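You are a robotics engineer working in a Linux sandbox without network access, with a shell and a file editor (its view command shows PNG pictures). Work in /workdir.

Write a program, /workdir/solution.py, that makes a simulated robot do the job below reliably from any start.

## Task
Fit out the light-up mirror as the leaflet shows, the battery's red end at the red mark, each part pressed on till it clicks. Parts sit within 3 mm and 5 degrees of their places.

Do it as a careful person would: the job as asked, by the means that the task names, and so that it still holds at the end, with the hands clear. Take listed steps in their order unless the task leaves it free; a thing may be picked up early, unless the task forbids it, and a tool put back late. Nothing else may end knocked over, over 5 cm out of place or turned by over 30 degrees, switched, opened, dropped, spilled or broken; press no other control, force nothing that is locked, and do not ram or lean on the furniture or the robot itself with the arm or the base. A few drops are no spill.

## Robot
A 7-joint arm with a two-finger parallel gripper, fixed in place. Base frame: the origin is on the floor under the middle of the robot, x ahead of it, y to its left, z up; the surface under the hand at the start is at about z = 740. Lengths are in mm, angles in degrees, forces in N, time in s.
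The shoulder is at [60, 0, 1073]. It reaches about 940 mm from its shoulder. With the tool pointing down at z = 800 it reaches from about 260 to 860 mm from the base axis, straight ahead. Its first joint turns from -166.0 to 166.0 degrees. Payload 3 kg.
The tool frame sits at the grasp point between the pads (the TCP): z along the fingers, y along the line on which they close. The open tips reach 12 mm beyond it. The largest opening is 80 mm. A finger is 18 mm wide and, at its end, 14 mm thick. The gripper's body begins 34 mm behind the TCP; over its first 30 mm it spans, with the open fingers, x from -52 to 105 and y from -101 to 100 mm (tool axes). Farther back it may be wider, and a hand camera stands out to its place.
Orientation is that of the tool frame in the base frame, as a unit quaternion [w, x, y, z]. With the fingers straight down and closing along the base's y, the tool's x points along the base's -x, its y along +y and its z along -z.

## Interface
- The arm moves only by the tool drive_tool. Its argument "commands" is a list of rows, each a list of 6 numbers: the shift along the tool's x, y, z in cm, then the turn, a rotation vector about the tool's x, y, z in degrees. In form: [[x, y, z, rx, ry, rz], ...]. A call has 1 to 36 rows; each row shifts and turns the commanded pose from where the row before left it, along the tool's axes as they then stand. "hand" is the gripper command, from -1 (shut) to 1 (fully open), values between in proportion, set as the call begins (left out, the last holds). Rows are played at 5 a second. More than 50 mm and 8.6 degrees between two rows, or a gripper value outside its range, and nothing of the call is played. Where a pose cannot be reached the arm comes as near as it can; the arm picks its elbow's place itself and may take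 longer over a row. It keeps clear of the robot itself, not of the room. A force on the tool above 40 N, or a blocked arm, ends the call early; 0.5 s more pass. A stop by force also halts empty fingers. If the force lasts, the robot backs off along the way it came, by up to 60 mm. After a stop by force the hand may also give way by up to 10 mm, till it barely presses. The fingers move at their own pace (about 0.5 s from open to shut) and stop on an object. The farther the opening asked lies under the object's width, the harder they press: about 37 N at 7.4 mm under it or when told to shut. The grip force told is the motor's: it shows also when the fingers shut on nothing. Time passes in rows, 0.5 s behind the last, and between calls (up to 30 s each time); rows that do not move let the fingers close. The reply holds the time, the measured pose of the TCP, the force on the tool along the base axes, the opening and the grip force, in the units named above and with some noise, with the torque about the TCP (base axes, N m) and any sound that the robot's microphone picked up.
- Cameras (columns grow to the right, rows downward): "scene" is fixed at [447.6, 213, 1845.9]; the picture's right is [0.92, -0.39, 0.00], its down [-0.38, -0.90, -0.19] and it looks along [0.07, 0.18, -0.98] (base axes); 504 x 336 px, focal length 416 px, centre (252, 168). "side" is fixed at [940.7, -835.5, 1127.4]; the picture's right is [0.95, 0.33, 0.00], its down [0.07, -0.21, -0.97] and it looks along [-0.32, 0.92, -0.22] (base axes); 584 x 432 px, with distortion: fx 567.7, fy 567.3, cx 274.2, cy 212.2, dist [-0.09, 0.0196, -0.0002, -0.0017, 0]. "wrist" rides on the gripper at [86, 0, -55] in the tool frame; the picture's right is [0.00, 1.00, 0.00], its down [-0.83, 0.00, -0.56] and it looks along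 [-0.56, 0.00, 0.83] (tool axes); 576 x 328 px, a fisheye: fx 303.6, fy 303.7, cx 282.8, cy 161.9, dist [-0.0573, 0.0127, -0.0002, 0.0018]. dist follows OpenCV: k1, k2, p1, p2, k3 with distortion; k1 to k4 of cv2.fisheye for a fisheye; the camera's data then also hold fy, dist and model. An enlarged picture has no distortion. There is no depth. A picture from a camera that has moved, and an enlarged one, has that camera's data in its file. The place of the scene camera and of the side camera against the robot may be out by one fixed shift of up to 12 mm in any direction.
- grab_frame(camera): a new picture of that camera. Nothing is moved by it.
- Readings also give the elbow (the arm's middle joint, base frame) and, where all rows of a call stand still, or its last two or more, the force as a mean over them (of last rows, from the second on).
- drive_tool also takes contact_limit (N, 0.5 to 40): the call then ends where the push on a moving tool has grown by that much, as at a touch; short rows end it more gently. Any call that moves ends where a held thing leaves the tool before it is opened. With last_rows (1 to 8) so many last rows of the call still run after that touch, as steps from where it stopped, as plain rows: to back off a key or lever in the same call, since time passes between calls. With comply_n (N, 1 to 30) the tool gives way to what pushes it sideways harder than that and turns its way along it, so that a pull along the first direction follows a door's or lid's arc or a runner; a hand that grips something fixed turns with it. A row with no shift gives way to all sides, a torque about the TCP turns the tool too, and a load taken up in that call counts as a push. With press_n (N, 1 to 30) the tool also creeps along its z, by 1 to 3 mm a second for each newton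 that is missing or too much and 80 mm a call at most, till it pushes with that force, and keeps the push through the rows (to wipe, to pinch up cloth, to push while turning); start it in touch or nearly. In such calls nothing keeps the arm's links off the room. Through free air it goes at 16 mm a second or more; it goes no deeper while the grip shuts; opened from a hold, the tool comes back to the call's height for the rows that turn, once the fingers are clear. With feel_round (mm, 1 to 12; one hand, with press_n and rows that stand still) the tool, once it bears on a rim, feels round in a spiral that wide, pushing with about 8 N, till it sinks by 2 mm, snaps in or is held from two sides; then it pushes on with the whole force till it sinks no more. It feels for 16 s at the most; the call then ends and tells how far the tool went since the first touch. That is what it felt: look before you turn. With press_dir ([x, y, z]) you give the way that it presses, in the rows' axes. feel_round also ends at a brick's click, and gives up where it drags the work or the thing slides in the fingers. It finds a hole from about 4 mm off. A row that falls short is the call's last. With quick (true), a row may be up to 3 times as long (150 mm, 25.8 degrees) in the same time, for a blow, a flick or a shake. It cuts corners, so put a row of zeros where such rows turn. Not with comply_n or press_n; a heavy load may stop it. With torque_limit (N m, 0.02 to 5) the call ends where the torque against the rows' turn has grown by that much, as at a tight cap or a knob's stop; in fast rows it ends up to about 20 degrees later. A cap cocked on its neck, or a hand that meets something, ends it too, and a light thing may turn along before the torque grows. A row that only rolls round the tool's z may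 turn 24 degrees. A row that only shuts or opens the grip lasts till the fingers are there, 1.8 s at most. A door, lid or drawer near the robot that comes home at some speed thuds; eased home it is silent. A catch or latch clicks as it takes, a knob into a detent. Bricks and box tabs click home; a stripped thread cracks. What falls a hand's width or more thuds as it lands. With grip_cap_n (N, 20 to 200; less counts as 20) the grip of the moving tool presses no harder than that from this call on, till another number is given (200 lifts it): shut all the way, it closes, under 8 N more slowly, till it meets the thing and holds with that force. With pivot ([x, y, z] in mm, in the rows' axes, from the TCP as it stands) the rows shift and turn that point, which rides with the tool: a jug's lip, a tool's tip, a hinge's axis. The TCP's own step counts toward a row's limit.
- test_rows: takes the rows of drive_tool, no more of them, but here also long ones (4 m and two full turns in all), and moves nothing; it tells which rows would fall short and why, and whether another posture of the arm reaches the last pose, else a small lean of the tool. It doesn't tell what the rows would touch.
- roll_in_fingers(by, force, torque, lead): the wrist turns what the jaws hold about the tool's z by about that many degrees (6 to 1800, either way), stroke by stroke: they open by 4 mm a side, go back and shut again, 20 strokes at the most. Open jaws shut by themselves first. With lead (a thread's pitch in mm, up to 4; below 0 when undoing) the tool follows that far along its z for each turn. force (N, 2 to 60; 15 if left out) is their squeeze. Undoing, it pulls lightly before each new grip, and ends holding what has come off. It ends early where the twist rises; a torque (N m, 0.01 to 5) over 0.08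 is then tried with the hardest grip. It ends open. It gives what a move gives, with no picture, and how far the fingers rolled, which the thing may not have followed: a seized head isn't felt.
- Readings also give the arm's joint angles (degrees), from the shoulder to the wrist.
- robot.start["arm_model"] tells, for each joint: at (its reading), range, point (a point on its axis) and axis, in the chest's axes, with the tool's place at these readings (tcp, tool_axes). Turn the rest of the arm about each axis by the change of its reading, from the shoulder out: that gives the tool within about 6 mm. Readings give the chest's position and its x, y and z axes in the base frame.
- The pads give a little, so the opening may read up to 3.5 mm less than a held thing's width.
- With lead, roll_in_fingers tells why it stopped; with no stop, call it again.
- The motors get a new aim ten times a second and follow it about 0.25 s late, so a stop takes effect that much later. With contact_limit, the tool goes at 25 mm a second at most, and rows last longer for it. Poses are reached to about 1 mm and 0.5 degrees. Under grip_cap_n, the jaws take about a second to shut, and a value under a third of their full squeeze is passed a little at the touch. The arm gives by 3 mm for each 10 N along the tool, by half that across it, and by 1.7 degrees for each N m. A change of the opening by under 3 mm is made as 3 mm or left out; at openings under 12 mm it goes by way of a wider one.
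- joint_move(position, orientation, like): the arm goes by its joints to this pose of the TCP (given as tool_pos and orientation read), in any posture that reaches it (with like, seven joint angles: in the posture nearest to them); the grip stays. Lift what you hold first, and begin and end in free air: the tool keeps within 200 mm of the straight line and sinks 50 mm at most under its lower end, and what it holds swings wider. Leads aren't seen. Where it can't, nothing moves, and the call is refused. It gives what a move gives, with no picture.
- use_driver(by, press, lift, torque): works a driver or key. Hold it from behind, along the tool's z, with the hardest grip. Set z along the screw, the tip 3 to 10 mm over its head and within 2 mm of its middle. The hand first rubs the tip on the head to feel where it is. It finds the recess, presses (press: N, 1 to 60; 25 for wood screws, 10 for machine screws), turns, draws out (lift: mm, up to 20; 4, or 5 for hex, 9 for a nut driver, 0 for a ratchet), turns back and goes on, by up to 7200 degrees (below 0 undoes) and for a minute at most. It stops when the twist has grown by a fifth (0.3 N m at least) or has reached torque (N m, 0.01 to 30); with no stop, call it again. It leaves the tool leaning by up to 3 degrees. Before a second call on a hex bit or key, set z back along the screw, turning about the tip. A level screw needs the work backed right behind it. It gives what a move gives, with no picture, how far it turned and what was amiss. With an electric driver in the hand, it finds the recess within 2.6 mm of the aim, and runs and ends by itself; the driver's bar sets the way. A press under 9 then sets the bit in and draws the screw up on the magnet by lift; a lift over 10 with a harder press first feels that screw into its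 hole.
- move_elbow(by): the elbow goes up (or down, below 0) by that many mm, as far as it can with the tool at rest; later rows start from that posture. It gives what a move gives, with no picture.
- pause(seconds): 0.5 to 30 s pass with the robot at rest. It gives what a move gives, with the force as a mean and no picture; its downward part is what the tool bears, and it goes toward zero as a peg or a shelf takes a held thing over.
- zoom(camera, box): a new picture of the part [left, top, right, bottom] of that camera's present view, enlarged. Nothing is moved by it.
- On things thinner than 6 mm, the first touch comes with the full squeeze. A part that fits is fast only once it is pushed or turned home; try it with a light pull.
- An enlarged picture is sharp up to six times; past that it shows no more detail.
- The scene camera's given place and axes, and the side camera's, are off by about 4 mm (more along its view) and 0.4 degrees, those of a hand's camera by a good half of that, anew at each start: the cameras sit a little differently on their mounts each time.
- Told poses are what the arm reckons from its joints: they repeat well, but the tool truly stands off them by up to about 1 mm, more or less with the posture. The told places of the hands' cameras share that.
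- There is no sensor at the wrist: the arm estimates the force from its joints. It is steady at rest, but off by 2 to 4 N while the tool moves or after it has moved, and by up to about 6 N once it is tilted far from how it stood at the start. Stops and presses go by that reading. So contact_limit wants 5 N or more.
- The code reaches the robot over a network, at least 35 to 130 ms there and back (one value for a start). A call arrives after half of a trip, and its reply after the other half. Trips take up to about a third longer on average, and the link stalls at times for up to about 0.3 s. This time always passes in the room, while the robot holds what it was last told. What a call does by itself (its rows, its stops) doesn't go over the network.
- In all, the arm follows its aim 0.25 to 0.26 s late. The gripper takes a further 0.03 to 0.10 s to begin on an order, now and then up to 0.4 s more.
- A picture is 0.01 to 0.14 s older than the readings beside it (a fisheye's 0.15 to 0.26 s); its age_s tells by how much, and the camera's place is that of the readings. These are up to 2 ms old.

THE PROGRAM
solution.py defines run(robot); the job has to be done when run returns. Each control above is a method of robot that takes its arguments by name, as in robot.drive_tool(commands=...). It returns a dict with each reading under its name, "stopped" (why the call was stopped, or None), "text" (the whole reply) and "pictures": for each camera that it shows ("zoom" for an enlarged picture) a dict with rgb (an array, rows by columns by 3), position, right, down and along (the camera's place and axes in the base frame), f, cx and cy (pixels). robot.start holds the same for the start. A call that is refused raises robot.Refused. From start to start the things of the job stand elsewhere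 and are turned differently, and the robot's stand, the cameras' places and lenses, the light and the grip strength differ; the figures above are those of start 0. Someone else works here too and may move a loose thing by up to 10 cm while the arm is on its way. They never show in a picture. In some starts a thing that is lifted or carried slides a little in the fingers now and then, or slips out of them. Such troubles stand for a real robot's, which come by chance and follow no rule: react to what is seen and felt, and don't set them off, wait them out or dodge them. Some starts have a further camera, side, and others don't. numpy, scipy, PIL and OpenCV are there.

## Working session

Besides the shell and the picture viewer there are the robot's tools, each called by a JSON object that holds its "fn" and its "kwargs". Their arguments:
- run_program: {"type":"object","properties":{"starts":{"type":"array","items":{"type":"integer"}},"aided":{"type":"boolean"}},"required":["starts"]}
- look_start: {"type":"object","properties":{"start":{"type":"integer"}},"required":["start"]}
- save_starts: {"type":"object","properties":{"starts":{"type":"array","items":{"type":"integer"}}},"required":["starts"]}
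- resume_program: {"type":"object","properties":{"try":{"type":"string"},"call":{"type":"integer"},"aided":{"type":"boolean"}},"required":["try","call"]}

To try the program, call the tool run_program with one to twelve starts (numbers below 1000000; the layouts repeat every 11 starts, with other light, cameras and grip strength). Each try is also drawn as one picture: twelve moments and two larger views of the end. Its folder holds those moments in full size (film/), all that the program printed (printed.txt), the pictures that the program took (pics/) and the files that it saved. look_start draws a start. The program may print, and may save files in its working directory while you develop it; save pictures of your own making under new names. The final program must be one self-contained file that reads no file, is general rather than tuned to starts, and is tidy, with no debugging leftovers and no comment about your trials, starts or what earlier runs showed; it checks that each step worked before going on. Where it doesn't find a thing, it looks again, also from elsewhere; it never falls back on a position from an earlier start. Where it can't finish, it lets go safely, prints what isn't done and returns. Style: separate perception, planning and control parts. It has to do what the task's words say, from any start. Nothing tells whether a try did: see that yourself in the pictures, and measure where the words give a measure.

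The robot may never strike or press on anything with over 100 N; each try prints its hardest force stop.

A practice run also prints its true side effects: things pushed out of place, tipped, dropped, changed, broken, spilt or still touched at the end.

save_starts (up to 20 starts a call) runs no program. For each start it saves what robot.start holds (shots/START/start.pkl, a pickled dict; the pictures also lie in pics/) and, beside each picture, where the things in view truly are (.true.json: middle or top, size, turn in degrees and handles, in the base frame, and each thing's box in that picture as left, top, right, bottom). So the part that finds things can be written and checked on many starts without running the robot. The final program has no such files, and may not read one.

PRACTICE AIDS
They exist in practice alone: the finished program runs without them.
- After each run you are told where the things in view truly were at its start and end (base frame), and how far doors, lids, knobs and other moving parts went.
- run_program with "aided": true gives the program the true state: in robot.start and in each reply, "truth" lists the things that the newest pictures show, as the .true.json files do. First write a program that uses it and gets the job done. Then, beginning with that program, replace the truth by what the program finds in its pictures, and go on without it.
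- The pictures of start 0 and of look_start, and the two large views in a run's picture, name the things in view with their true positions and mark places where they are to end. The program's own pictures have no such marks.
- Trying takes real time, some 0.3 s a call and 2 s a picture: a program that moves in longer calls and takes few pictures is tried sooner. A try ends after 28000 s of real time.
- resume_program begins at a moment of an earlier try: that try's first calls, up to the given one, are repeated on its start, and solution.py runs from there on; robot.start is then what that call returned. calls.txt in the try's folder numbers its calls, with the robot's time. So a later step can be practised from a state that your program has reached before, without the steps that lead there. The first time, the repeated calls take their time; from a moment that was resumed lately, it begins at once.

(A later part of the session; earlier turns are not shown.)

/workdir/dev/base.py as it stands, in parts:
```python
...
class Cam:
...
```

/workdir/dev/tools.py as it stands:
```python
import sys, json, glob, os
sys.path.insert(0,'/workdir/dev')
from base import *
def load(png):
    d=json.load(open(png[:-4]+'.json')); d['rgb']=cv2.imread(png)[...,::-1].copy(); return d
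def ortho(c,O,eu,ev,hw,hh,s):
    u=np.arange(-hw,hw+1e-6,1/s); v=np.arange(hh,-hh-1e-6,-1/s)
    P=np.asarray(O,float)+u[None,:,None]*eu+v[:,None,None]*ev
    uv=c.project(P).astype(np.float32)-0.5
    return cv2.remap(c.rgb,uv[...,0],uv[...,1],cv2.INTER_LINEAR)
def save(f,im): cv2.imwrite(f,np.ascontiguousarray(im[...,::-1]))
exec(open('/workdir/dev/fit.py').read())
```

View /workdir/start0/pics/000_scene.png

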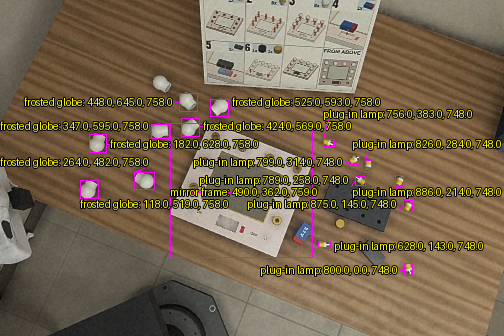

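View /workdir/start0/pics/000_side.png

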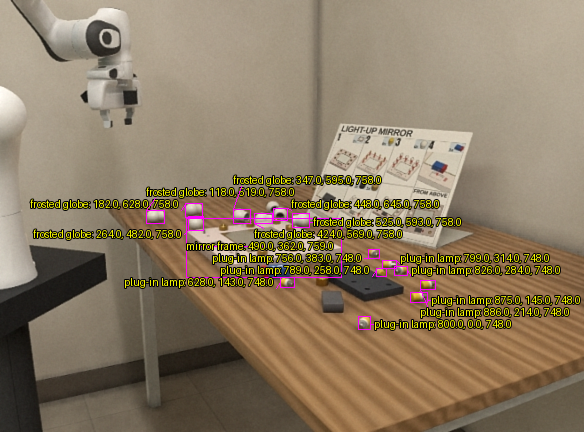

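View /workdir/all_scene.png

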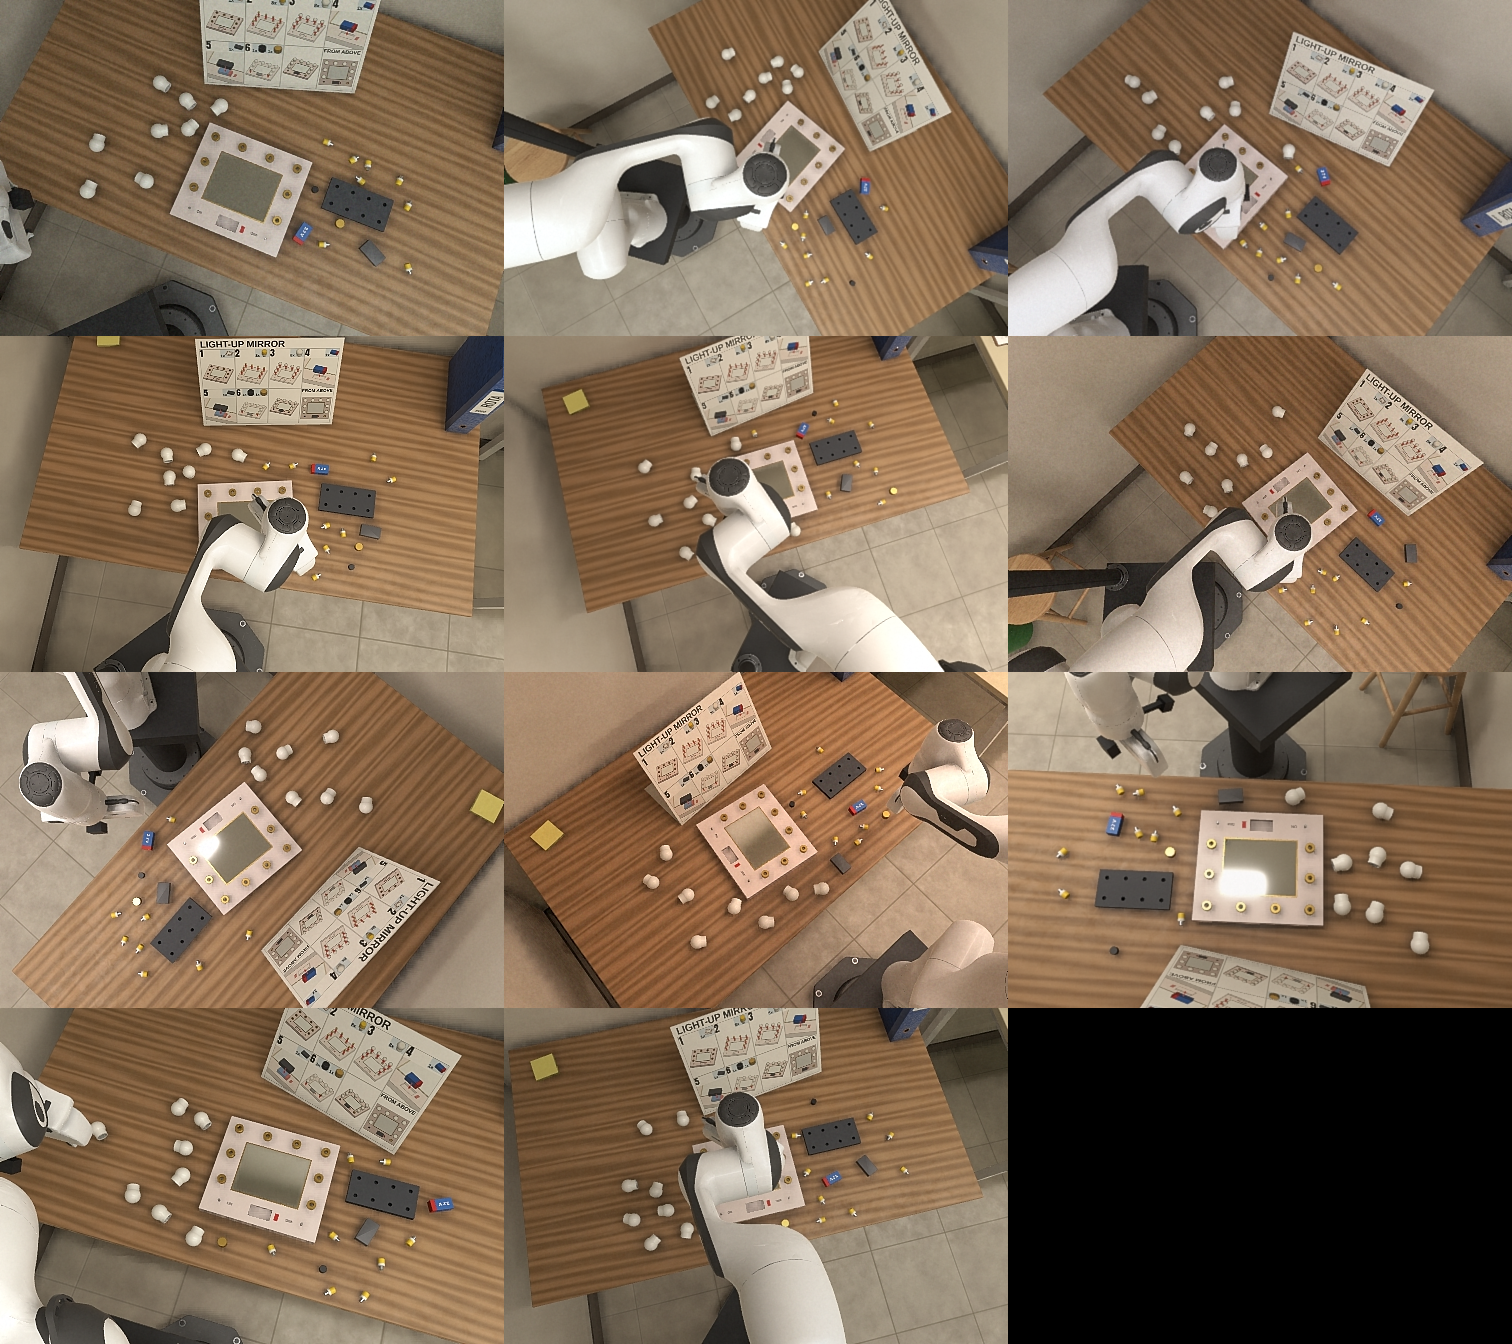

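```bash
cd /workdir && cat dev/e7.py dev/e8.py dev/e9.py dev/m4.py dev/m5.py; ls runs/016_start0 runs/016_start0/pics | head -40; tail -5 runs/016_start0/calls.txt; python3 -c "
import pickle
s=pickle.load(open('shots/0/start.pkl','rb'))
for k,v in s.items():
    if k=='pictures': print({n:{a:b for a,b in d.items() if a!='rgb'} for n,d in v.items()})
    else: print(k,v)
"
```

```text
def run(robot):
    b = Bot(robot)
    L=lying([631.4,141,156.2]); a=L[:3,2]
    b.grip(28)
    G=pose(tool_axes(156.2),[*(L[:2,3]+8*a[:2]),753.8])
    b.goto(up(G,30)); b.line(G,step=10); b.say('down'); b.grip(0,4); b.say('grip')
    b.line(up(G,60)); c=look(b,apply(b.T,[0,0,5]),tag='hand')
    S=pose(tool_axes(60),[540,60,754.3])   # top toward heading 60, pin toward 240
    b.goto(up(S,20)); b.line(S,step=10); b.say('down'); b.grip(28); b.line(up(S,50))
    x=[*(S[:2,3]-8*heading(60)[:2]),60]
    c=look(b,lying(x)[:3,3]); x,q=fit([c],LA,lying,x,[4,4,10]); print(x,q); show('a',c,[(LA,lying(x))])
    L=lying(x); a=L[:3,2]; th=50
    R=tool_axes(x[2]+180,-th); p=L[:3,3]+13*a-R[:,2]*3; p[2]=740+15.7
    G=pose(R,p); b.goto(up(G,30)); b.line(G,step=10); b.say('down'); b.grip(0,4); b.say('grip'); H=inv(b.T)@L
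    b.line(up(G,60))
    c=look(b,apply(b.T@H,[0,0,3]),tag='hand'); T=b.T
    pl=lambda y:T@pose(np.eye(3),y[:3])@H@pose(rot([0,1,0],y[3]),[0,0,0])
    y,q=fit([c],LA,pl,[0,0,0,0],[2,1,2,8]); print('inhand',y,q); show('b',c,[(LA,pl(y))]); H=inv(T)@pl(y); print(H.round(2))
    ax=H[:3,2]; phi=np.degrees(np.arctan2(-ax[0],-ax[2])); print('phi',phi)
    sock=apply(FR0,[116,-46,12]); R=tool_axes(280,phi); o=R@H[:3,3]
    G=pose(R,sock-o); b.goto(up(G,20)); b.say('hover')
    c=look(b,sock+[0,0,12],3,tag='hover'); show('c',c,[(LA,b.T@H)])

    ex,ey=heading(280),heading(10)
    def proud(): return np.round((b.T@H)[:3,3]-sock,1)@np.array([ex,ey,[0,0,1]]).T
    for dx,dy in ((-2,0),(-1.3,0),(-.6,0),(0,0),(.6,0),(1.3,0),(2,0)):
        G2=pose(R,G[:3,3]+dx*ex+dy*ey); b.line(up(G2,13)); b.line(up(G2,4),step=1,contact_limit=7); print(dx,dy,proud().round(1),b.last['wrist_force'],bool(b.last['stopped']))
        b.line(up(G2,13))
    for dx,dy in ((2.5,0),(0,-2.5)):
        G2=pose(R,G[:3,3]+dx*ex+dy*ey); b.line(up(G2,13)); b.line(up(G2,4),step=1,contact_limit=5); print(dx,dy,proud().round(1),b.last['wrist_force'],bool(b.last['stopped']))
        b.last=robot.drive_tool(commands=[[0]*6]*10,press_n=8 if dx else 25,feel_round=4,press_dir=(R.T@[0,0,-1]).tolist()); b.say('feel'); print(proud().round(1))
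        b.cmd=b.T
        c=look(b,sock+[0,0,8],3,tag='ins')
        if dx: b.line(up(b.cmd,14))
    b.grip(28); b.line(up(G,40)); c=look(b,sock+[0,0,8],3,tag='after'); show('d',c,[(LA,pose(np.eye(3),sock))])
    b.save()
def run(robot):
    b = Bot(robot); b.cmd=pose(tool_axes(280,39.2),b.T[:3,3])
    F=refit_frame(b,flat([490,360,-46],766))
    b.grip(52)
    G=pose(tool_axes(-51+180),[265.9,479,761])
    b.goto(up(G,40)); b.line(G,step=10); b.grip(0,4); b.say('grip')
    b.line(up(G,60)); c=look(b,apply(b.T,[0,0,5]),2,tag='hand')
    S=pose(tool_axes(240),[540,60,761.3])
    b.goto(up(S,20)); b.line(S,step=10); b.say('down'); b.grip(52); b.line(up(S,50))
    gl=lambda x:lying(x,758.4,85.5)
    x=[540,60,60]
    for i in range(2):
        c=look(b,gl(x)[:3,3],2.5,'globe'); x,q=fit([c],GL,gl,x,[4,4,10]); print(x,q); show('a',c,[(GL,gl(x))])
    L=gl(x); th=54
    R=tool_axes(x[2]+180,-th); p=L[:3,3]-R[:,2]*3+[0,0,1]
    G=pose(R,p); b.goto(up(G,40)); b.line(G,step=10); b.say('down'); b.grip(0,4); b.say('grip'); H=inv(b.T)@L
    b.line(up(G,60))
    c=look(b,apply(b.T@H,[0,0,-5]),2,tag='hand'); T=b.T
    pl=lambda y:T@pose(np.eye(3),y[:3])@H@pose(rot([0,1,0],y[3])@rot([1,0,0],y[4]),[0,0,0])
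    y,q=fit([c],GL,pl,[0,0,0,0,0],[2,1,2,8,3]); print('inhand',y,q); show('b',c,[(GL,pl(y))])
    ax=H[:3,2]; phi=np.degrees(np.arctan2(-ax[0],-ax[2])); print('phi',phi)
    sock=apply(F,[116,-46,26]); R=tool_axes(280,phi); H[1,3]=0; o=R@H[:3,3]
    G=pose(R,sock-o); b.goto(up(G,40)); b.say('hover')
    c=look(b,sock,2,tag='hover'); show('c',c,[(GL,b.T@H)])
    b.line(up(G,16),step=3,contact_limit=7); b.say('in')
    b.line(up(G,-2),step=1,contact_limit=7); b.say('touch'); print('   above',(b.T[:3,3]-G[:3,3]).round(1))
    c=look(b,sock-[0,0,10],2,tag='ins')
    b.line(up(b.cmd,-14),step=.5,contact_limit=30); b.say('press'); print('   above',(b.T[:3,3]-G[:3,3]).round(1))
    c=look(b,sock-[0,0,10],2,tag='ins')
    b.grip(50); b.line(up(G,50)); c=look(b,sock,2,tag='after'); show('d',c,[(GL,pose(np.eye(3),sock))])
    F=refit_frame(b,F); fy=np.degrees(np.arctan2(F[1,0],F[0,0]))
    for n,x,w,hz,tgt,tz in (('battery',[587.4,190.1,-148.2],28,22,(0,-100),766-10),('cover',[732,72.5,-73.2],35,18,(0,-100),766),('button',[667.1,281.2,200],18,14,(-105,-100),766),('knob',[688.2,174.5,240],24,16,(105,-100),766)):
        b.grip(w+12); gz=max(hz+3,15)
        G=pose(tool_axes(x[2]),[x[0],x[1],740+gz]); b.goto(up(G,30)); b.line(G,step=10); b.grip(0,4); b.say(n+' grip'); gz=b.T[2,3]-740; off=b.T[:3,3]-G[:3,3]; ox=off@G[:3,0]
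        b.line(up(G,60)); c=look(b,apply(b.T,[0,0,12]),2,tag='hand')
        P=apply(F,[*tgt,0]); R=tool_axes(fy if n in('battery','cover') else 200); G=pose(R,np.array([P[0],P[1],tz+gz])+ox*R[:,0])
        b.goto(up(G,30)); b.line(up(G,17),step=5); c=look(b,P,2,tag='hover')
        push(b,G,4,tag=n)
        b.grip(w+10); b.line(up(G,50)); c=look(b,P,2,tag='after')
    b.save()
def run(robot):
    b = Bot(robot); F=FR0
    fy=np.degrees(np.arctan2(F[1,0],F[0,0]))
    for n,x,w,hz,tgt,tz in (('battery',[587.4,190.1,-148.2],28,22,(0,-100),766-10),('cover',[732,72.5,-73.2],35,18,(0,-100),766),('button',[667.1,281.2,200],18,14,(-105,-100),766),('knob',[688.2,174.5,240],24,16,(105,-100),766)):
        b.grip(w+12); gz=max(hz+3,15)
        G=pose(tool_axes(x[2]),[x[0],x[1],740+gz]); b.goto(up(G,30)); b.line(G,step=10); b.grip(0,4); b.say(n+' grip'); gz=b.T[2,3]-740; off=b.T[:3,3]-G[:3,3]; ox=off@G[:3,0]
        b.line(up(G,60)); c=look(b,apply(b.T,[0,0,12]),2,tag='hand')
        P=apply(F,[*tgt,0]); R=tool_axes(fy if n in('battery','cover') else 200); G=pose(R,np.array([P[0],P[1],tz+gz])+ox*R[:,0])
        b.goto(up(G,30)); b.line(up(G,17),step=5); c=look(b,P,2,tag='hover')
        push(b,G,4,tag=n)
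        b.grip(w+10); b.line(up(G,50)); c=look(b,P,2,tag='after')
    b.save()
from m3 import *
from scipy.optimize import least_squares
F = pose(rot([0,0,1],-45.4),[490.4,360.9,766])
def corner(a,b): 
    up=(0,0,1); return Wire([((0,-b*1,0),(0,-b*25,0),up,up),((-a*1,0,0),(-a*25,0,0),up,up)],1)
feats=[(sock(11.5,4.75),(u,v),12) for u,v in SU]+[(pin(),(104,-99),11),(pin(),(-104,-99),11),(Wire(rect(0,0,10,18,0),1),(42,-99),0),(Wire(rect(0,0,56,29.5,0),1),(0,-99),0)]+[(corner(a,b),(a*148,b*133),0) for a in (-1,1) for b in (-1,1)]
obs=[]
for gi,g in enumerate(groups):
    for fi,(sh,(u,v),z) in enumerate(feats):
        W=apply(F,[u,v,z]); c=min(g[1:],key=lambda c:np.linalg.norm(c.project(W)-288))
        if np.abs(c.project(W)-288).max()>190: continue
        x,q=fit([c],sh,lambda x:F@pose(np.eye(3),[x[0],x[1],0]),[u,v],[5,5],4)
        if q>0.55: obs.append((gi,fi,unit(apply(F,[x[0],x[1],z])-c.p)@c.R.T,c))
        if fi==10: print(gi,fi,x.round(2),round(q,2))
pickle.dump([(a,b,d,c.p,c.R) for a,b,d,c in obs],open('dev/obs.pkl','wb'))
def res(p):
    E=screw(p[:6]); X=p[6:6+48].reshape(16,3); V=p[54:].reshape(-1,6); r=[]
    for gi,fi,d,c in obs:
        C=pose(c.R.T,c.p)@E@screw(V[gi]); Y=apply(inv(C),X[fi]); r.append(np.cross(d,unit(Y))/0.0004)
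    return np.r_[np.concatenate(r),p[:3]/3,p[3:6]/.3,(V[:,:3]/.3).ravel(),(V[:,3:]/.05).ravel(),(X[:8,2]-X[:8,2].mean())/.05,(X[10:,2]-X[:8,2].mean()+12)/.05]
X0=np.array([apply(F,[u,v,z]) for _,(u,v),z in feats])
s=least_squares(res,np.r_[np.zeros(6),X0.ravel(),np.zeros(30)],loss='soft_l1')
print(len(obs),'handeye',s.x[:6].round(2)); print(s.x[54:].reshape(-1,6).round(2)); print('rms',np.median(np.abs(res(s.x)[:3*len(obs)])))
X=s.x[6:54].reshape(16,3); C=X[12:].mean(0); e=X[14]+X[15]-X[12]-X[13]; a=np.degrees(np.arctan2(e[1],e[0])); print(C,a)
print(((X-C)@rot([0,0,1],a)).round(2))
from tools import *
from scipy.optimize import least_squares
obs=pickle.load(open('dev/obs.pkl','rb'))
M=np.array([(-116,100,12),(-39,100,12),(39,100,12),(116,100,12),(116,27,12),(-116,27,12),(116,-46,12),(-116,-46,12),(105,-100,12),(-105,-100,10),(42,-100,0)],float)
def res(p):
    E=screw(p[:6]); X=apply(pose(rot([0,0,1],p[8]),[p[6],p[7],766]),M); V=p[9:].reshape(-1,6); r=[]
    for gi,fi,d,cp,cR in obs:
        if fi>10 or fi in (8,9): continue
        Y=apply(inv(pose(cR.T,cp)@E@screw(V[gi])),X[fi]); r.append(np.cross(d,unit(Y))/0.0004)
    return np.r_[np.concatenate(r),p[:3]/3,p[3:6]/.3,(V[:,:3]/.3).ravel(),(V[:,3:]/.05).ravel()]
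s=least_squares(res,np.r_[np.zeros(6),490,361,-45,np.zeros(30)],loss='soft_l1')
HE=s.x[:6]; FR=pose(rot([0,0,1],s.x[8]),[s.x[6],s.x[7],766])
def wcam(d):
    c=Cam(d); C=pose(c.R.T,c.p)@screw(HE); c.p=C[:3,3]; c.R=C[:3,:3].T; return c
def ticks(im,hw,st=5):
    for k in range(-hw,hw+1,st):
        p=int((hw+k)*im.shape[0]/2/hw); L=20 if k==0 else 10; cv2.line(im,(p,0),(p,L),(0,255,0),1); cv2.line(im,(0,p),(L,p),(0,255,0),1)
    return im
if __name__=='__main__':
    print(s.x[:9].round(2),s.x[9:].reshape(-1,6).round(2),np.median(np.abs(res(s.x)[:120])))
    S=pickle.load(open('runs/007_start0/shots.pkl','rb'))
    D={}
    for t in S: D.setdefault(t['tag'],[]).append(wcam(t['pic']))
    D['battery']=[wcam(load(f)) for f in sorted(glob.glob('runs/006_start0/pics/*zoom.png'))[12:15]]
    pickle.dump(D,open('dev/parts.pkl','wb'))
    ims=[ticks(ortho(D['lamp'][0],[628,143,748],heading(-114),heading(-24),20,20,12),20),ticks(ortho(D['globe'][0],[264,482,758],heading(-51),heading(39),30,30,8),30)]
    S=pickle.load(open('runs/009_start0/shots.pkl','rb'))
    t=S[-1]; c=wcam(t['pic']); T=t['T']
    ims.append(ticks(ortho(c,apply(T,[9,0,0]),T[:3,1],T[:3,2],20,20,12),20))
    save('m1.png',np.hstack(ims))
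runs/016_start0:
calls.txt
film
film.png
pics
printed.txt
shots.pkl
solution.py

runs/016_start0/pics:
000_scene.json
000_scene.png
000_side.json
000_side.png
000_wrist.json
000_wrist.png
011_zoom.json
011_zoom.png
018_zoom.json
018_zoom.png
026_zoom.json
026_zoom.png
037_zoom.json
037_zoom.png
044_zoom.json
044_zoom.png
052_zoom.json
052_zoom.png
063_zoom.json
063_zoom.png
070_zoom.json
070_zoom.png
078_zoom.json
078_zoom.png
089_zoom.json
089_zoom.png
096_zoom.json
096_zoom.png
104_zoom.json
104_zoom.png
80 125.3 s drive_tool
81 127.1 s drive_tool
82 128.1 s drive_tool
83 129.2 s pause
84 129.2 s zoom
stopped None
text time_s: 0.0
tool_pos: [60.8, 455.1, 1026.3]
orientation: [0.0, 0.0, 1.0, 0.0]
wrist_force: [0.0, 0.0, 0.0]
moment: [0.0, 0.0, 0.0]
finger_gap: 80.0
grip_force: 0.0
joint angles: [63.2, -14.1, 26.0, 139.7, 7.7, 53.3, 84.0]
elbow: [24.9, 11.9, 1397.9]
chest position: [-0.0, 0.1, 1073.1]
chest axes: [[1.0, 0.0002, 0.0], [-0.0002, 1.0, 0.0], [0.0, 0.0, 1.0]]
time_s 0.0
tool_pos [60.8, 455.1, 1026.3]
orientation [0.0, 0.0, 1.0, 0.0]
wrist_force [0.0, 0.0, 0.0]
moment [0.0, 0.0, 0.0]
finger_gap 80.0
grip_force 0.0
joint angles [63.2, -14.1, 26.0, 139.7, 7.7, 53.3, 84.0]
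elbow [24.9, 11.9, 1397.9]
chest position [-0.0, 0.1, 1073.1]
chest axes [[1.0, 0.0002, 0.0], [-0.0002, 1.0, 0.0], [0.0, 0.0, 1.0]]
{'scene': {'position': array([ 447.6,  213. , 1845.9]), 'right': array([ 0.9212, -0.389 ,  0.    ]), 'down': array([-0.3818, -0.904 , -0.1926]), 'along': array([ 0.0749,  0.1774, -0.9813]), 'f': 415.7, 'cx': 252.0, 'cy': 168.0, 'age_s': 0.062}, 'wrist': {'position': array([ -24.5,  454.5, 1081.1]), 'right': array([ 5.e-04,  1.e+00, -1.e-04]), 'down': array([ 8.270e-01, -3.000e-04,  5.623e-01]), 'along': array([ 5.623e-01, -4.000e-04, -8.270e-01]), 'f': 303.6, 'cx': 282.8, 'cy': 161.9, 'fy': 303.7, 'dist': array([-0.0573,  0.0127, -0.0002,  0.0018]), 'model': 'fisheye', 'age_s': 0.188}, 'side': {'position': array([ 940.7, -835.5, 1127.4]), 'right': array([0.9454, 0.3259, 0.    ]), 'down': array([ 0.073 , -0.2118, -0.9746]), 'along': array([-0.3176,  0.9214, -0.2241]), 'f': 567.7, 'cx': 274.2, 'cy': 212.2, 'fy': 567.3, 'dist': array([-0.09  ,  0.0196, -0.0002, -0.0017,  0.    ]), 'model': 'radial', 'age_s': 0.056}}
arm_model {'at': [63.24, -14.11, 26.01, 139.69, 7.68, 53.29, 83.97], 'range': [[-164.0, 164.0], [-99.0, 99.0], [-164.0, 164.0], [6.0, 174.0], [-164.0, 164.0], [-33.0, 179.0], [-209.0, 119.0]], 'point': [[60.0, 0.0, 0.0], [60.0, 0.0, 0.0], [25.3, -68.8, 306.5], [25.4, 11.7, 324.5], [51.9, 367.6, 160.5], [51.9, 367.6, 160.5], [61.2, 455.1, 53.5]], 'axis': [[0.0, 0.0, 1.0], [-0.8929, 0.4502, 0.0], [-0.1097, -0.2176, 0.9698], [-0.994, 0.0249, -0.1069], [0.0842, 0.7972, -0.5978], [-0.9944, 0.1053, 0.0003], [-0.0003, -0.0001, -1.0]], 'slides': [False, False, False, False, False, False, False], 'tcp': [61.1, 455.1, -46.5], 'tool_axes': [[-1.0, 0.0002, 0.0003], [0.0002, 1.0, -0.0001], [-0.0003, -0.0001, -1.0]]}
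```

{"fn": "save_starts", "kwargs": {"starts": [11,12,13,14,15,16,17,18,19,20,21,22,23,24,25,26,27,28,29,30]}}

```text
shots/11: start.pkl, pics/000_scene.true.json, pics/000_wrist.true.json, pics/000_side.true.json
shots/12: start.pkl, pics/000_scene.true.json, pics/000_wrist.true.json, pics/000_side.true.json
shots/13: start.pkl, pics/000_scene.true.json, pics/000_wrist.true.json, pics/000_side.true.json
shots/14: start.pkl, pics/000_scene.true.json, pics/000_wrist.true.json, pics/000_side.true.json
shots/15: start.pkl, pics/000_scene.true.json, pics/000_wrist.true.json, pics/000_side.true.json
shots/16: start.pkl, pics/000_scene.true.json, pics/000_wrist.true.json, pics/000_side.true.json
shots/17: start.pkl, pics/000_scene.true.json, pics/000_wrist.true.json, pics/000_side.true.json
shots/18: start.pkl, pics/000_scene.true.json, pics/000_wrist.true.json, pics/000_side.true.json
shots/19: start.pkl, pics/000_scene.true.json, pics/000_wrist.true.json, pics/000_side.true.json
shots/20: start.pkl, pics/000_scene.true.json, pics/000_wrist.true.json, pics/000_side.true.json
shots/21: start.pkl, pics/000_scene.true.json, pics/000_wrist.true.json, pics/000_side.true.json
shots/22: start.pkl, pics/000_scene.true.json, pics/000_wrist.true.json, pics/000_side.true.json
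shots/23: start.pkl, pics/000_scene.true.json, pics/000_wrist.true.json, pics/000_side.true.json
shots/24: start.pkl, pics/000_scene.true.json, pics/000_wrist.true.json, pics/000_side.true.json
shots/25: start.pkl, pics/000_scene.true.json, pics/000_wrist.true.json, pics/000_side.true.json
shots/26: start.pkl, pics/000_scene.true.json, pics/000_wrist.true.json, pics/000_side.true.json
shots/27: start.pkl, pics/000_scene.true.json, pics/000_wrist.true.json, pics/000_side.true.json
shots/28: start.pkl, pics/000_scene.true.json, pics/000_wrist.true.json, pics/000_side.true.json
shots/29: start.pkl, pics/000_scene.true.json, pics/000_wrist.true.json, pics/000_side.true.json
shots/30: start.pkl, pics/000_scene.true.json, pics/000_wrist.true.json, pics/000_side.true.json
```

```bash
cd /workdir && cat mont.py && python3 -c "
import pickle,json,glob,numpy as np
for i in range(31):
    try: s=pickle.load(open(f'shots/{i}/start.pkl','rb'))
    except Exception as e: print(i,e); continue
    t=json.load(open(glob.glob(f'shots/{i}/pics/*scene*.true.json')[0]))
    t=t if isinstance(t,list) else t.get('things',t)
    c=s['pictures']['scene']; w=s['pictures']['wrist']
    print(i,i%11,s['tool_pos'],s['chest position'],s['arm_model']['point'][0],'scene',c['position'],c['f'],c['rgb'].shape,c.get('model'),'wrist',w['f'],w['rgb'].shape,w.get('model'),list(s['pictures']))
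print(t[:2])
"
```

```text
import sys
from PIL import Image
out=sys.argv[1]; cols=int(sys.argv[2]); sc=float(sys.argv[3]); fs=sys.argv[4:]
ims=[Image.open(f).convert('RGB') for f in fs]
ims=[i.resize((int(i.width*sc),int(i.height*sc)),Image.LANCZOS) if sc!=1 else i for i in ims]
rows=[ims[i:i+cols] for i in range(0,len(ims),cols)]
W=Image.new('RGB',(max(sum(i.width for i in r) for r in rows),sum(max(i.height for i in r) for r in rows)))
y=0
for r in rows:
    x=0
    for i in r: W.paste(i,(x,y)); x+=i.width
    y+=max(i.height for i in r)
W.save(out)
0 0 [60.8, 455.1, 1026.3] [-0.0, 0.1, 1073.1] [60.0, 0.0, 0.0] scene [ 447.6  213.  1845.9] 415.7 (336, 504, 3) None wrist 303.6 (328, 576, 3) fisheye ['scene', 'wrist', 'side']
1 1 [418.2, 188.0, 1087.5] [0.1, -0.0, 1073.1] [60.0, 0.0, 0.0] scene [ 421.8  134.4 1853.1] 313.1 (336, 504, 3) None wrist 303.6 (328, 576, 3) fisheye ['scene', 'wrist', 'side']
2 2 [439.0, 322.9, 1061.9] [-0.0, -0.1, 1073.1] [60.0, 0.0, 0.0] scene [ 505.7   71.3 2153.2] 461.6 (336, 504, 3) None wrist 303.6 (328, 576, 3) fisheye ['scene', 'wrist', 'side']
3 3 [424.7, 169.1, 1078.4] [-0.0, -0.0, 1073.0] [60.0, 0.0, 0.0] scene [ 281.2   78.6 2173.9] 461.6 (336, 504, 3) None wrist 303.6 (328, 576, 3) fisheye ['scene', 'wrist', 'side']
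4 4 [244.2, 405.1, 1069.7] [-0.1, 0.1, 1073.0] [60.0, 0.0, 0.0] scene [ 140.5  292.8 1869.6] 320.0 (336, 504, 3) None wrist 303.6 (328, 576, 3) fisheye ['scene', 'wrist', 'side']
5 5 [383.8, 257.9, 997.4] [-0.1, -0.1, 1073.0] [60.0, 0.0, 0.0] scene [ 327.   201.7 1879.1] 329.2 (336, 504, 3) None wrist 303.6 (328, 576, 3) fisheye ['scene', 'wrist', 'side']
6 6 [446.3, 18.1, 983.8] [0.1, 0.1, 1072.9] [60.0, 0.0, 0.0] scene [ 629.4  355.1 1855.1] 374.3 (336, 504, 3) None wrist 303.6 (328, 576, 3) fisheye ['scene', 'wrist', 'side']
7 7 [416.4, -281.1, 1049.1] [0.0, -0.0, 1072.8] [60.0, 0.0, 0.0] scene [ 251.5  390.3 2119.9] 461.6 (336, 504, 3) None wrist 303.6 (328, 576, 3) fisheye ['scene', 'wrist', 'side']
8 8 [456.9, 163.0, 986.4] [-0.0, 0.1, 1073.0] [60.0, 0.0, 0.0] scene [ 593.4  669.  1821.2] 460.4 (336, 504, 3) None wrist 303.6 (328, 576, 3) fisheye ['scene', 'wrist', 'side']
9 9 [451.7, 307.7, 1054.3] [0.0, 0.1, 1073.1] [60.0, 0.0, 0.0] scene [ 211.6 -174.1 1840.9] 455.2 (336, 504, 3) None wrist 303.6 (328, 576, 3) fisheye ['scene', 'wrist', 'side']
10 10 [427.0, 362.0, 993.7] [-0.1, -0.0, 1073.1] [60.0, 0.0, 0.0] scene [ 233.   220.5 1818.4] 348.3 (336, 504, 3) None wrist 303.6 (328, 576, 3) fisheye ['scene', 'wrist', 'side']
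11 0 [423.1, 53.9, 998.1] [-0.0, -0.0, 1073.0] [60.0, 0.0, 0.0] scene [ 374.   200.6 1829.9] 434.5 (336, 504, 3) None wrist 303.6 (328, 576, 3) fisheye ['scene', 'wrist', 'side']
12 1 [132.6, 531.6, 1059.9] [-0.3, 0.0, 1073.2] [60.0, 0.0, 0.0] scene [ 394.9   46.7 1831.5] 328.8 (336, 504, 3) None wrist 303.6 (328, 576, 3) fisheye ['scene', 'wrist', 'side']
13 2 [405.0, 268.1, 1009.0] [-0.1, -0.0, 1073.0] [60.0, 0.0, 0.0] scene [ 536.2  187.1 1819.7] 354.5 (336, 504, 3) None wrist 303.6 (328, 576, 3) fisheye ['scene', 'wrist', 'side']
14 3 [61.0, 379.2, 985.4] [-0.1, -0.0, 1072.9] [60.0, 0.0, 0.0] scene [ 176.4  229.  1809.3] 427.1 (336, 504, 3) None wrist 303.6 (328, 576, 3) fisheye ['scene', 'wrist', 'side']
15 4 [-89.2, 391.6, 1043.0] [0.1, 0.1, 1072.9] [60.0, 0.0, 0.0] scene [ 151.8  167.7 1856.2] 461.6 (336, 504, 3) None wrist 303.6 (328, 576, 3) fisheye ['scene', 'wrist', 'side']
16 5 [378.2, 412.4, 1038.6] [0.0, -0.1, 1073.0] [60.0, 0.0, 0.0] scene [ 151.4  325.7 1863.4] 293.8 (336, 504, 3) None wrist 303.6 (328, 576, 3) fisheye ['scene', 'wrist', 'side']
17 6 [386.9, 292.6, 996.3] [-0.2, -0.0, 1073.0] [60.0, 0.0, 0.0] scene [ 367.3  229.3 1843.6] 461.6 (336, 504, 3) None wrist 303.6 (328, 576, 3) fisheye ['scene', 'wrist', 'side']
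18 7 [362.6, 382.2, 1082.6] [0.0, -0.2, 1073.0] [60.0, 0.0, 0.0] scene [ 449.6 -220.3 1856.8] 313.4 (336, 504, 3) None wrist 303.6 (328, 576, 3) fisheye ['scene', 'wrist', 'side']
19 8 [237.6, 467.5, 1087.6] [-0.0, -0.1, 1073.1] [60.0, 0.0, 0.0] scene [ 640.8  448.4 1843.8] 312.5 (336, 504, 3) None wrist 303.6 (328, 576, 3) fisheye ['scene', 'wrist', 'side']
20 9 [465.8, 135.1, 988.8] [0.1, -0.1, 1073.1] [60.0, 0.0, 0.0] scene [ 264.  -259.1 1846.3] 351.8 (336, 504, 3) None wrist 303.6 (328, 576, 3) fisheye ['scene', 'wrist', 'side']
21 10 [253.1, 355.0, 1052.3] [0.1, -0.0, 1073.0] [60.0, 0.0, 0.0] scene [ 140.4  293.3 1795. ] 296.5 (336, 504, 3) None wrist 303.6 (328, 576, 3) fisheye ['scene', 'wrist', 'side']
22 0 [125.2, 521.9, 987.6] [-0.2, -0.1, 1073.0] [60.0, 0.0, 0.0] scene [ 322.9  213.7 1820.2] 430.2 (336, 504, 3) None wrist 303.6 (328, 576, 3) fisheye ['scene', 'wrist', 'side']
23 1 [312.2, 440.8, 1007.0] [-0.1, 0.0, 1073.0] [60.0, 0.0, 0.0] scene [ 270.1  490.1 2191.2] 409.2 (336, 504, 3) None wrist 303.6 (328, 576, 3) fisheye ['scene', 'wrist', 'side']
24 2 [87.0, 540.5, 1048.1] [0.0, 0.1, 1073.0] [60.0, 0.0, 0.0] scene [ 260.7  304.9 1839.9] 421.8 (336, 504, 3) None wrist 303.6 (328, 576, 3) fisheye ['scene', 'wrist', 'side']
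25 3 [409.3, 260.6, 1082.0] [-0.1, -0.0, 1072.9] [60.0, 0.0, 0.0] scene [ 403.5  110.3 1834.8] 389.6 (336, 504, 3) None wrist 303.6 (328, 576, 3) fisheye ['scene', 'wrist', 'side']
26 4 [122.1, 458.9, 1078.0] [0.0, 0.0, 1072.9] [60.0, 0.0, 0.0] scene [ 325.   203.  1886.7] 359.3 (336, 504, 3) None wrist 303.6 (328, 576, 3) fisheye ['scene', 'wrist', 'side']
27 5 [437.7, 209.0, 1022.1] [-0.2, -0.1, 1072.9] [60.0, 0.0, 0.0] scene [ 444.4  123.4 1863.4] 313.0 (336, 504, 3) None wrist 303.6 (328, 576, 3) fisheye ['scene', 'wrist', 'side']
28 6 [454.7, 317.8, 1020.8] [-0.1, -0.2, 1073.1] [60.0, 0.0, 0.0] scene [ 597.7  368.3 1857.9] 414.5 (336, 504, 3) None wrist 303.6 (328, 576, 3) fisheye ['scene', 'wrist', 'side']
29 7 [478.5, 220.1, 1016.3] [0.0, -0.1, 1073.0] [60.0, 0.0, 0.0] scene [ 393.5 -182.2 1855.2] 345.7 (336, 504, 3) None wrist 303.6 (328, 576, 3) fisheye ['scene', 'wrist', 'side']
30 8 [25.3, 529.5, 1056.4] [-0.1, 0.2, 1073.1] [60.0, 0.0, 0.0] scene [ 145.3  320.8 1821.5] 461.6 (336, 504, 3) None wrist 303.6 (328, 576, 3) fisheye ['scene', 'wrist', 'side']
[{'name': 'mirror frame', 'centre': [396.0, 467.0, 759.0], 'size': [296.0, 266.0, 38.0], 'yaw': -45.0, 'tilt': 0, 'foot_top_z': [740.0, 778.0], 'box': [174, 100, 325, 238]}, {'name': 'plug-in lamp', 'centre': [774.0, 203.0, 748.0], 'size': [16.0, 16.0, 28.0], 'yaw': -79.0, 'tilt': 90, 'foot_top_z': [740.0, 756.0], 'box': [407, 86, 419, 94]}]
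```

```bash
cd /workdir && python3 mont.py m1.png 4 0.8 $(for i in $(seq 11 30); do echo shots/$i/pics/000_scene.png; done) && python3 -c "
import json,glob
for i in (0,11,22,4,15,26):
    t=json.load(open(f'shots/{i}/pics/000_scene.true.json'))
    print(i,[(x['name'][:7],x['centre'][:2],x.get('yaw')) for x in t][:5],len(t))
"
```

```text
Traceback (most recent call last):
  File "<string>", line 5, in <module>
    print(i,[(x['name'][:7],x['centre'][:2],x.get('yaw')) for x in t][:5],len(t))
              ~^^^^^^^^
TypeError: string indices must be integers, not 'str'
```

View /workdir/m1.png

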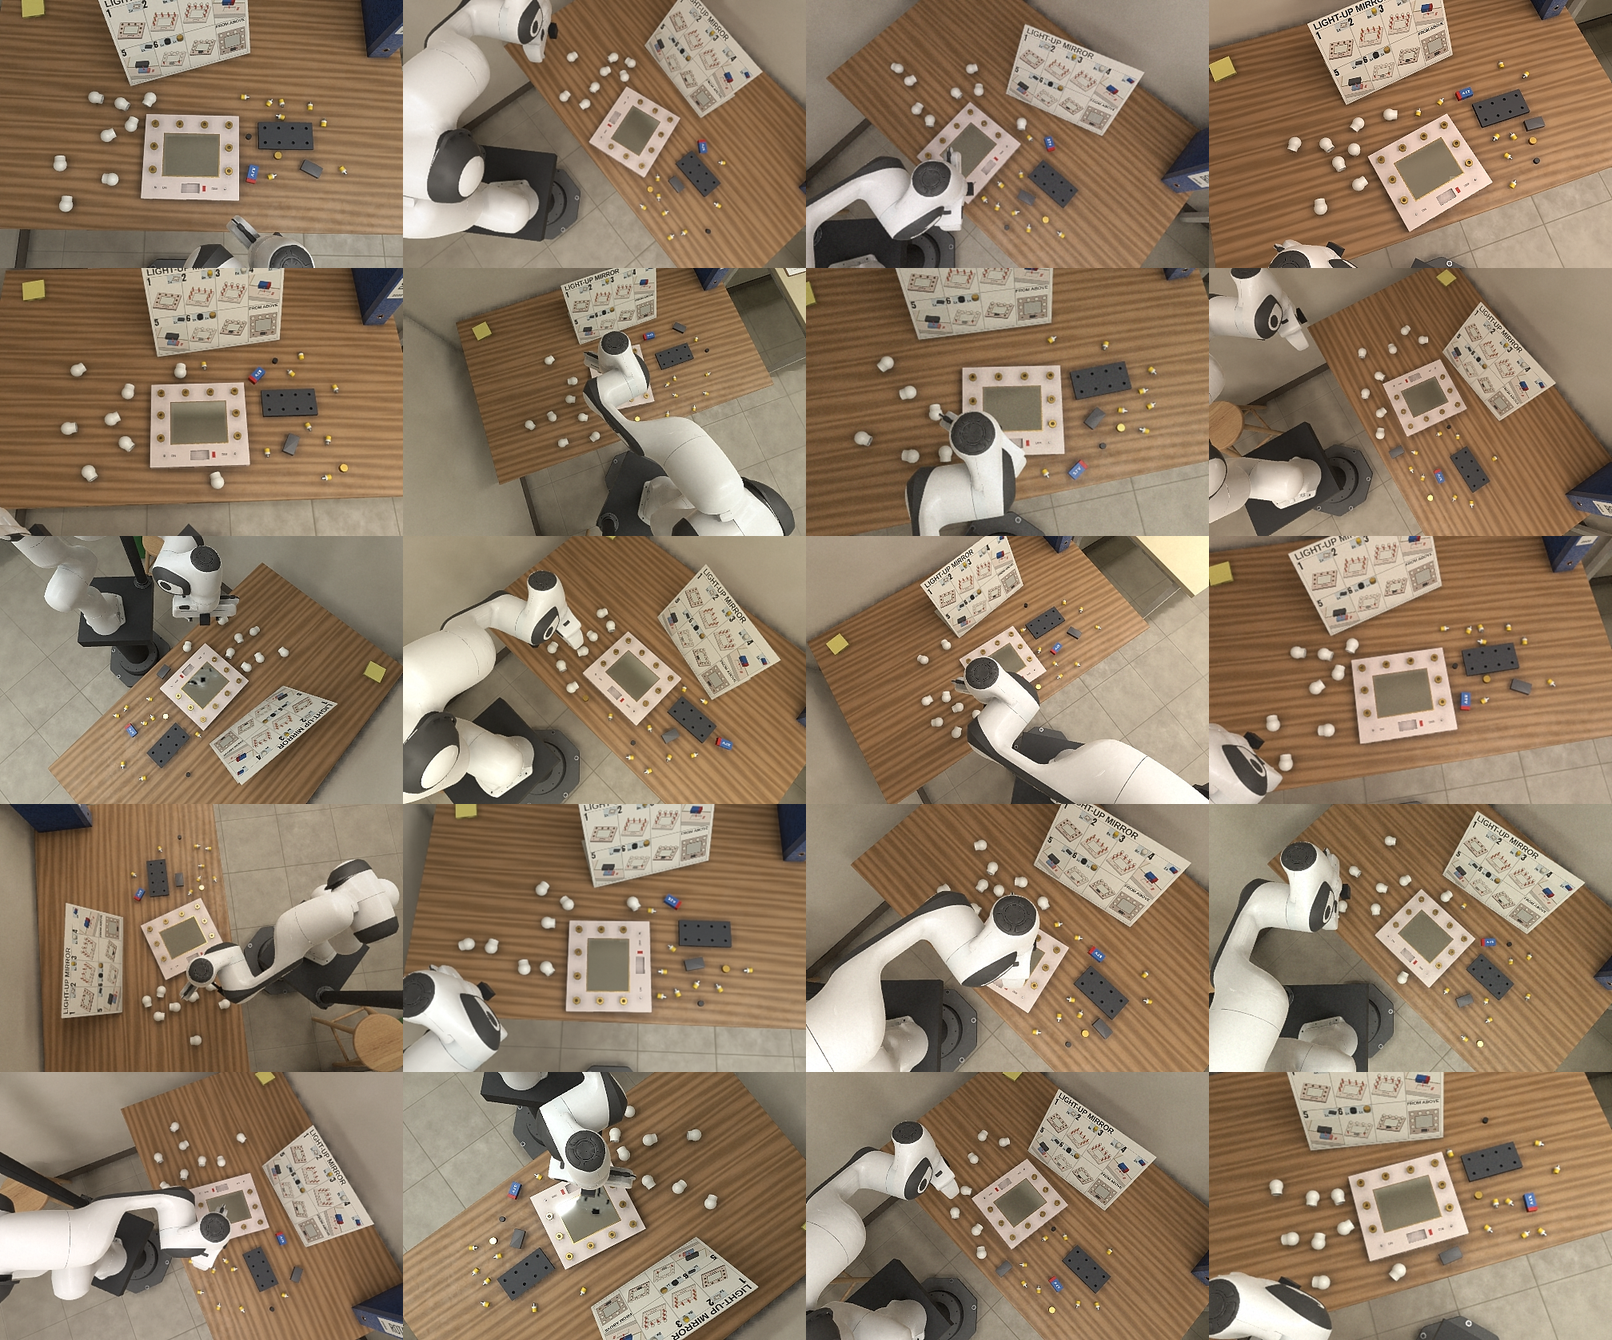

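```bash
cd /workdir && cat > dev/m7.py <<'E'
from tools import *
from scipy.optimize import least_squares
ims=[]
for i in (2,5,13,18,19,20,23,27,29,6):
    s=pickle.load(open(f'/workdir/shots/{i}/start.pkl','rb')); c=Cam(s['pictures']['scene'])
    L=np.log(cv2.GaussianBlur(c.rgb,(0,0),.6).astype(np.float32)+5); u=L[...,0]-L[...,1]; v=L[...,1]-L[...,2]
    w=u+v
    ims.append(np.hstack([c.rgb,cv2.applyColorMap(np.clip(w*250,0,255).astype(np.uint8),cv2.COLORMAP_JET)[...,::-1]]))
save('/workdir/m1.png',np.vstack([np.hstack(ims[i:i+2]) for i in range(0,8,2)]))
E
cd dev && python3 m7.py; python3 -c "
import json
print(json.load(open('/workdir/shots/0/pics/000_scene.true.json')).keys())"
```

```text
dict_keys(['time_s', 'things'])
```

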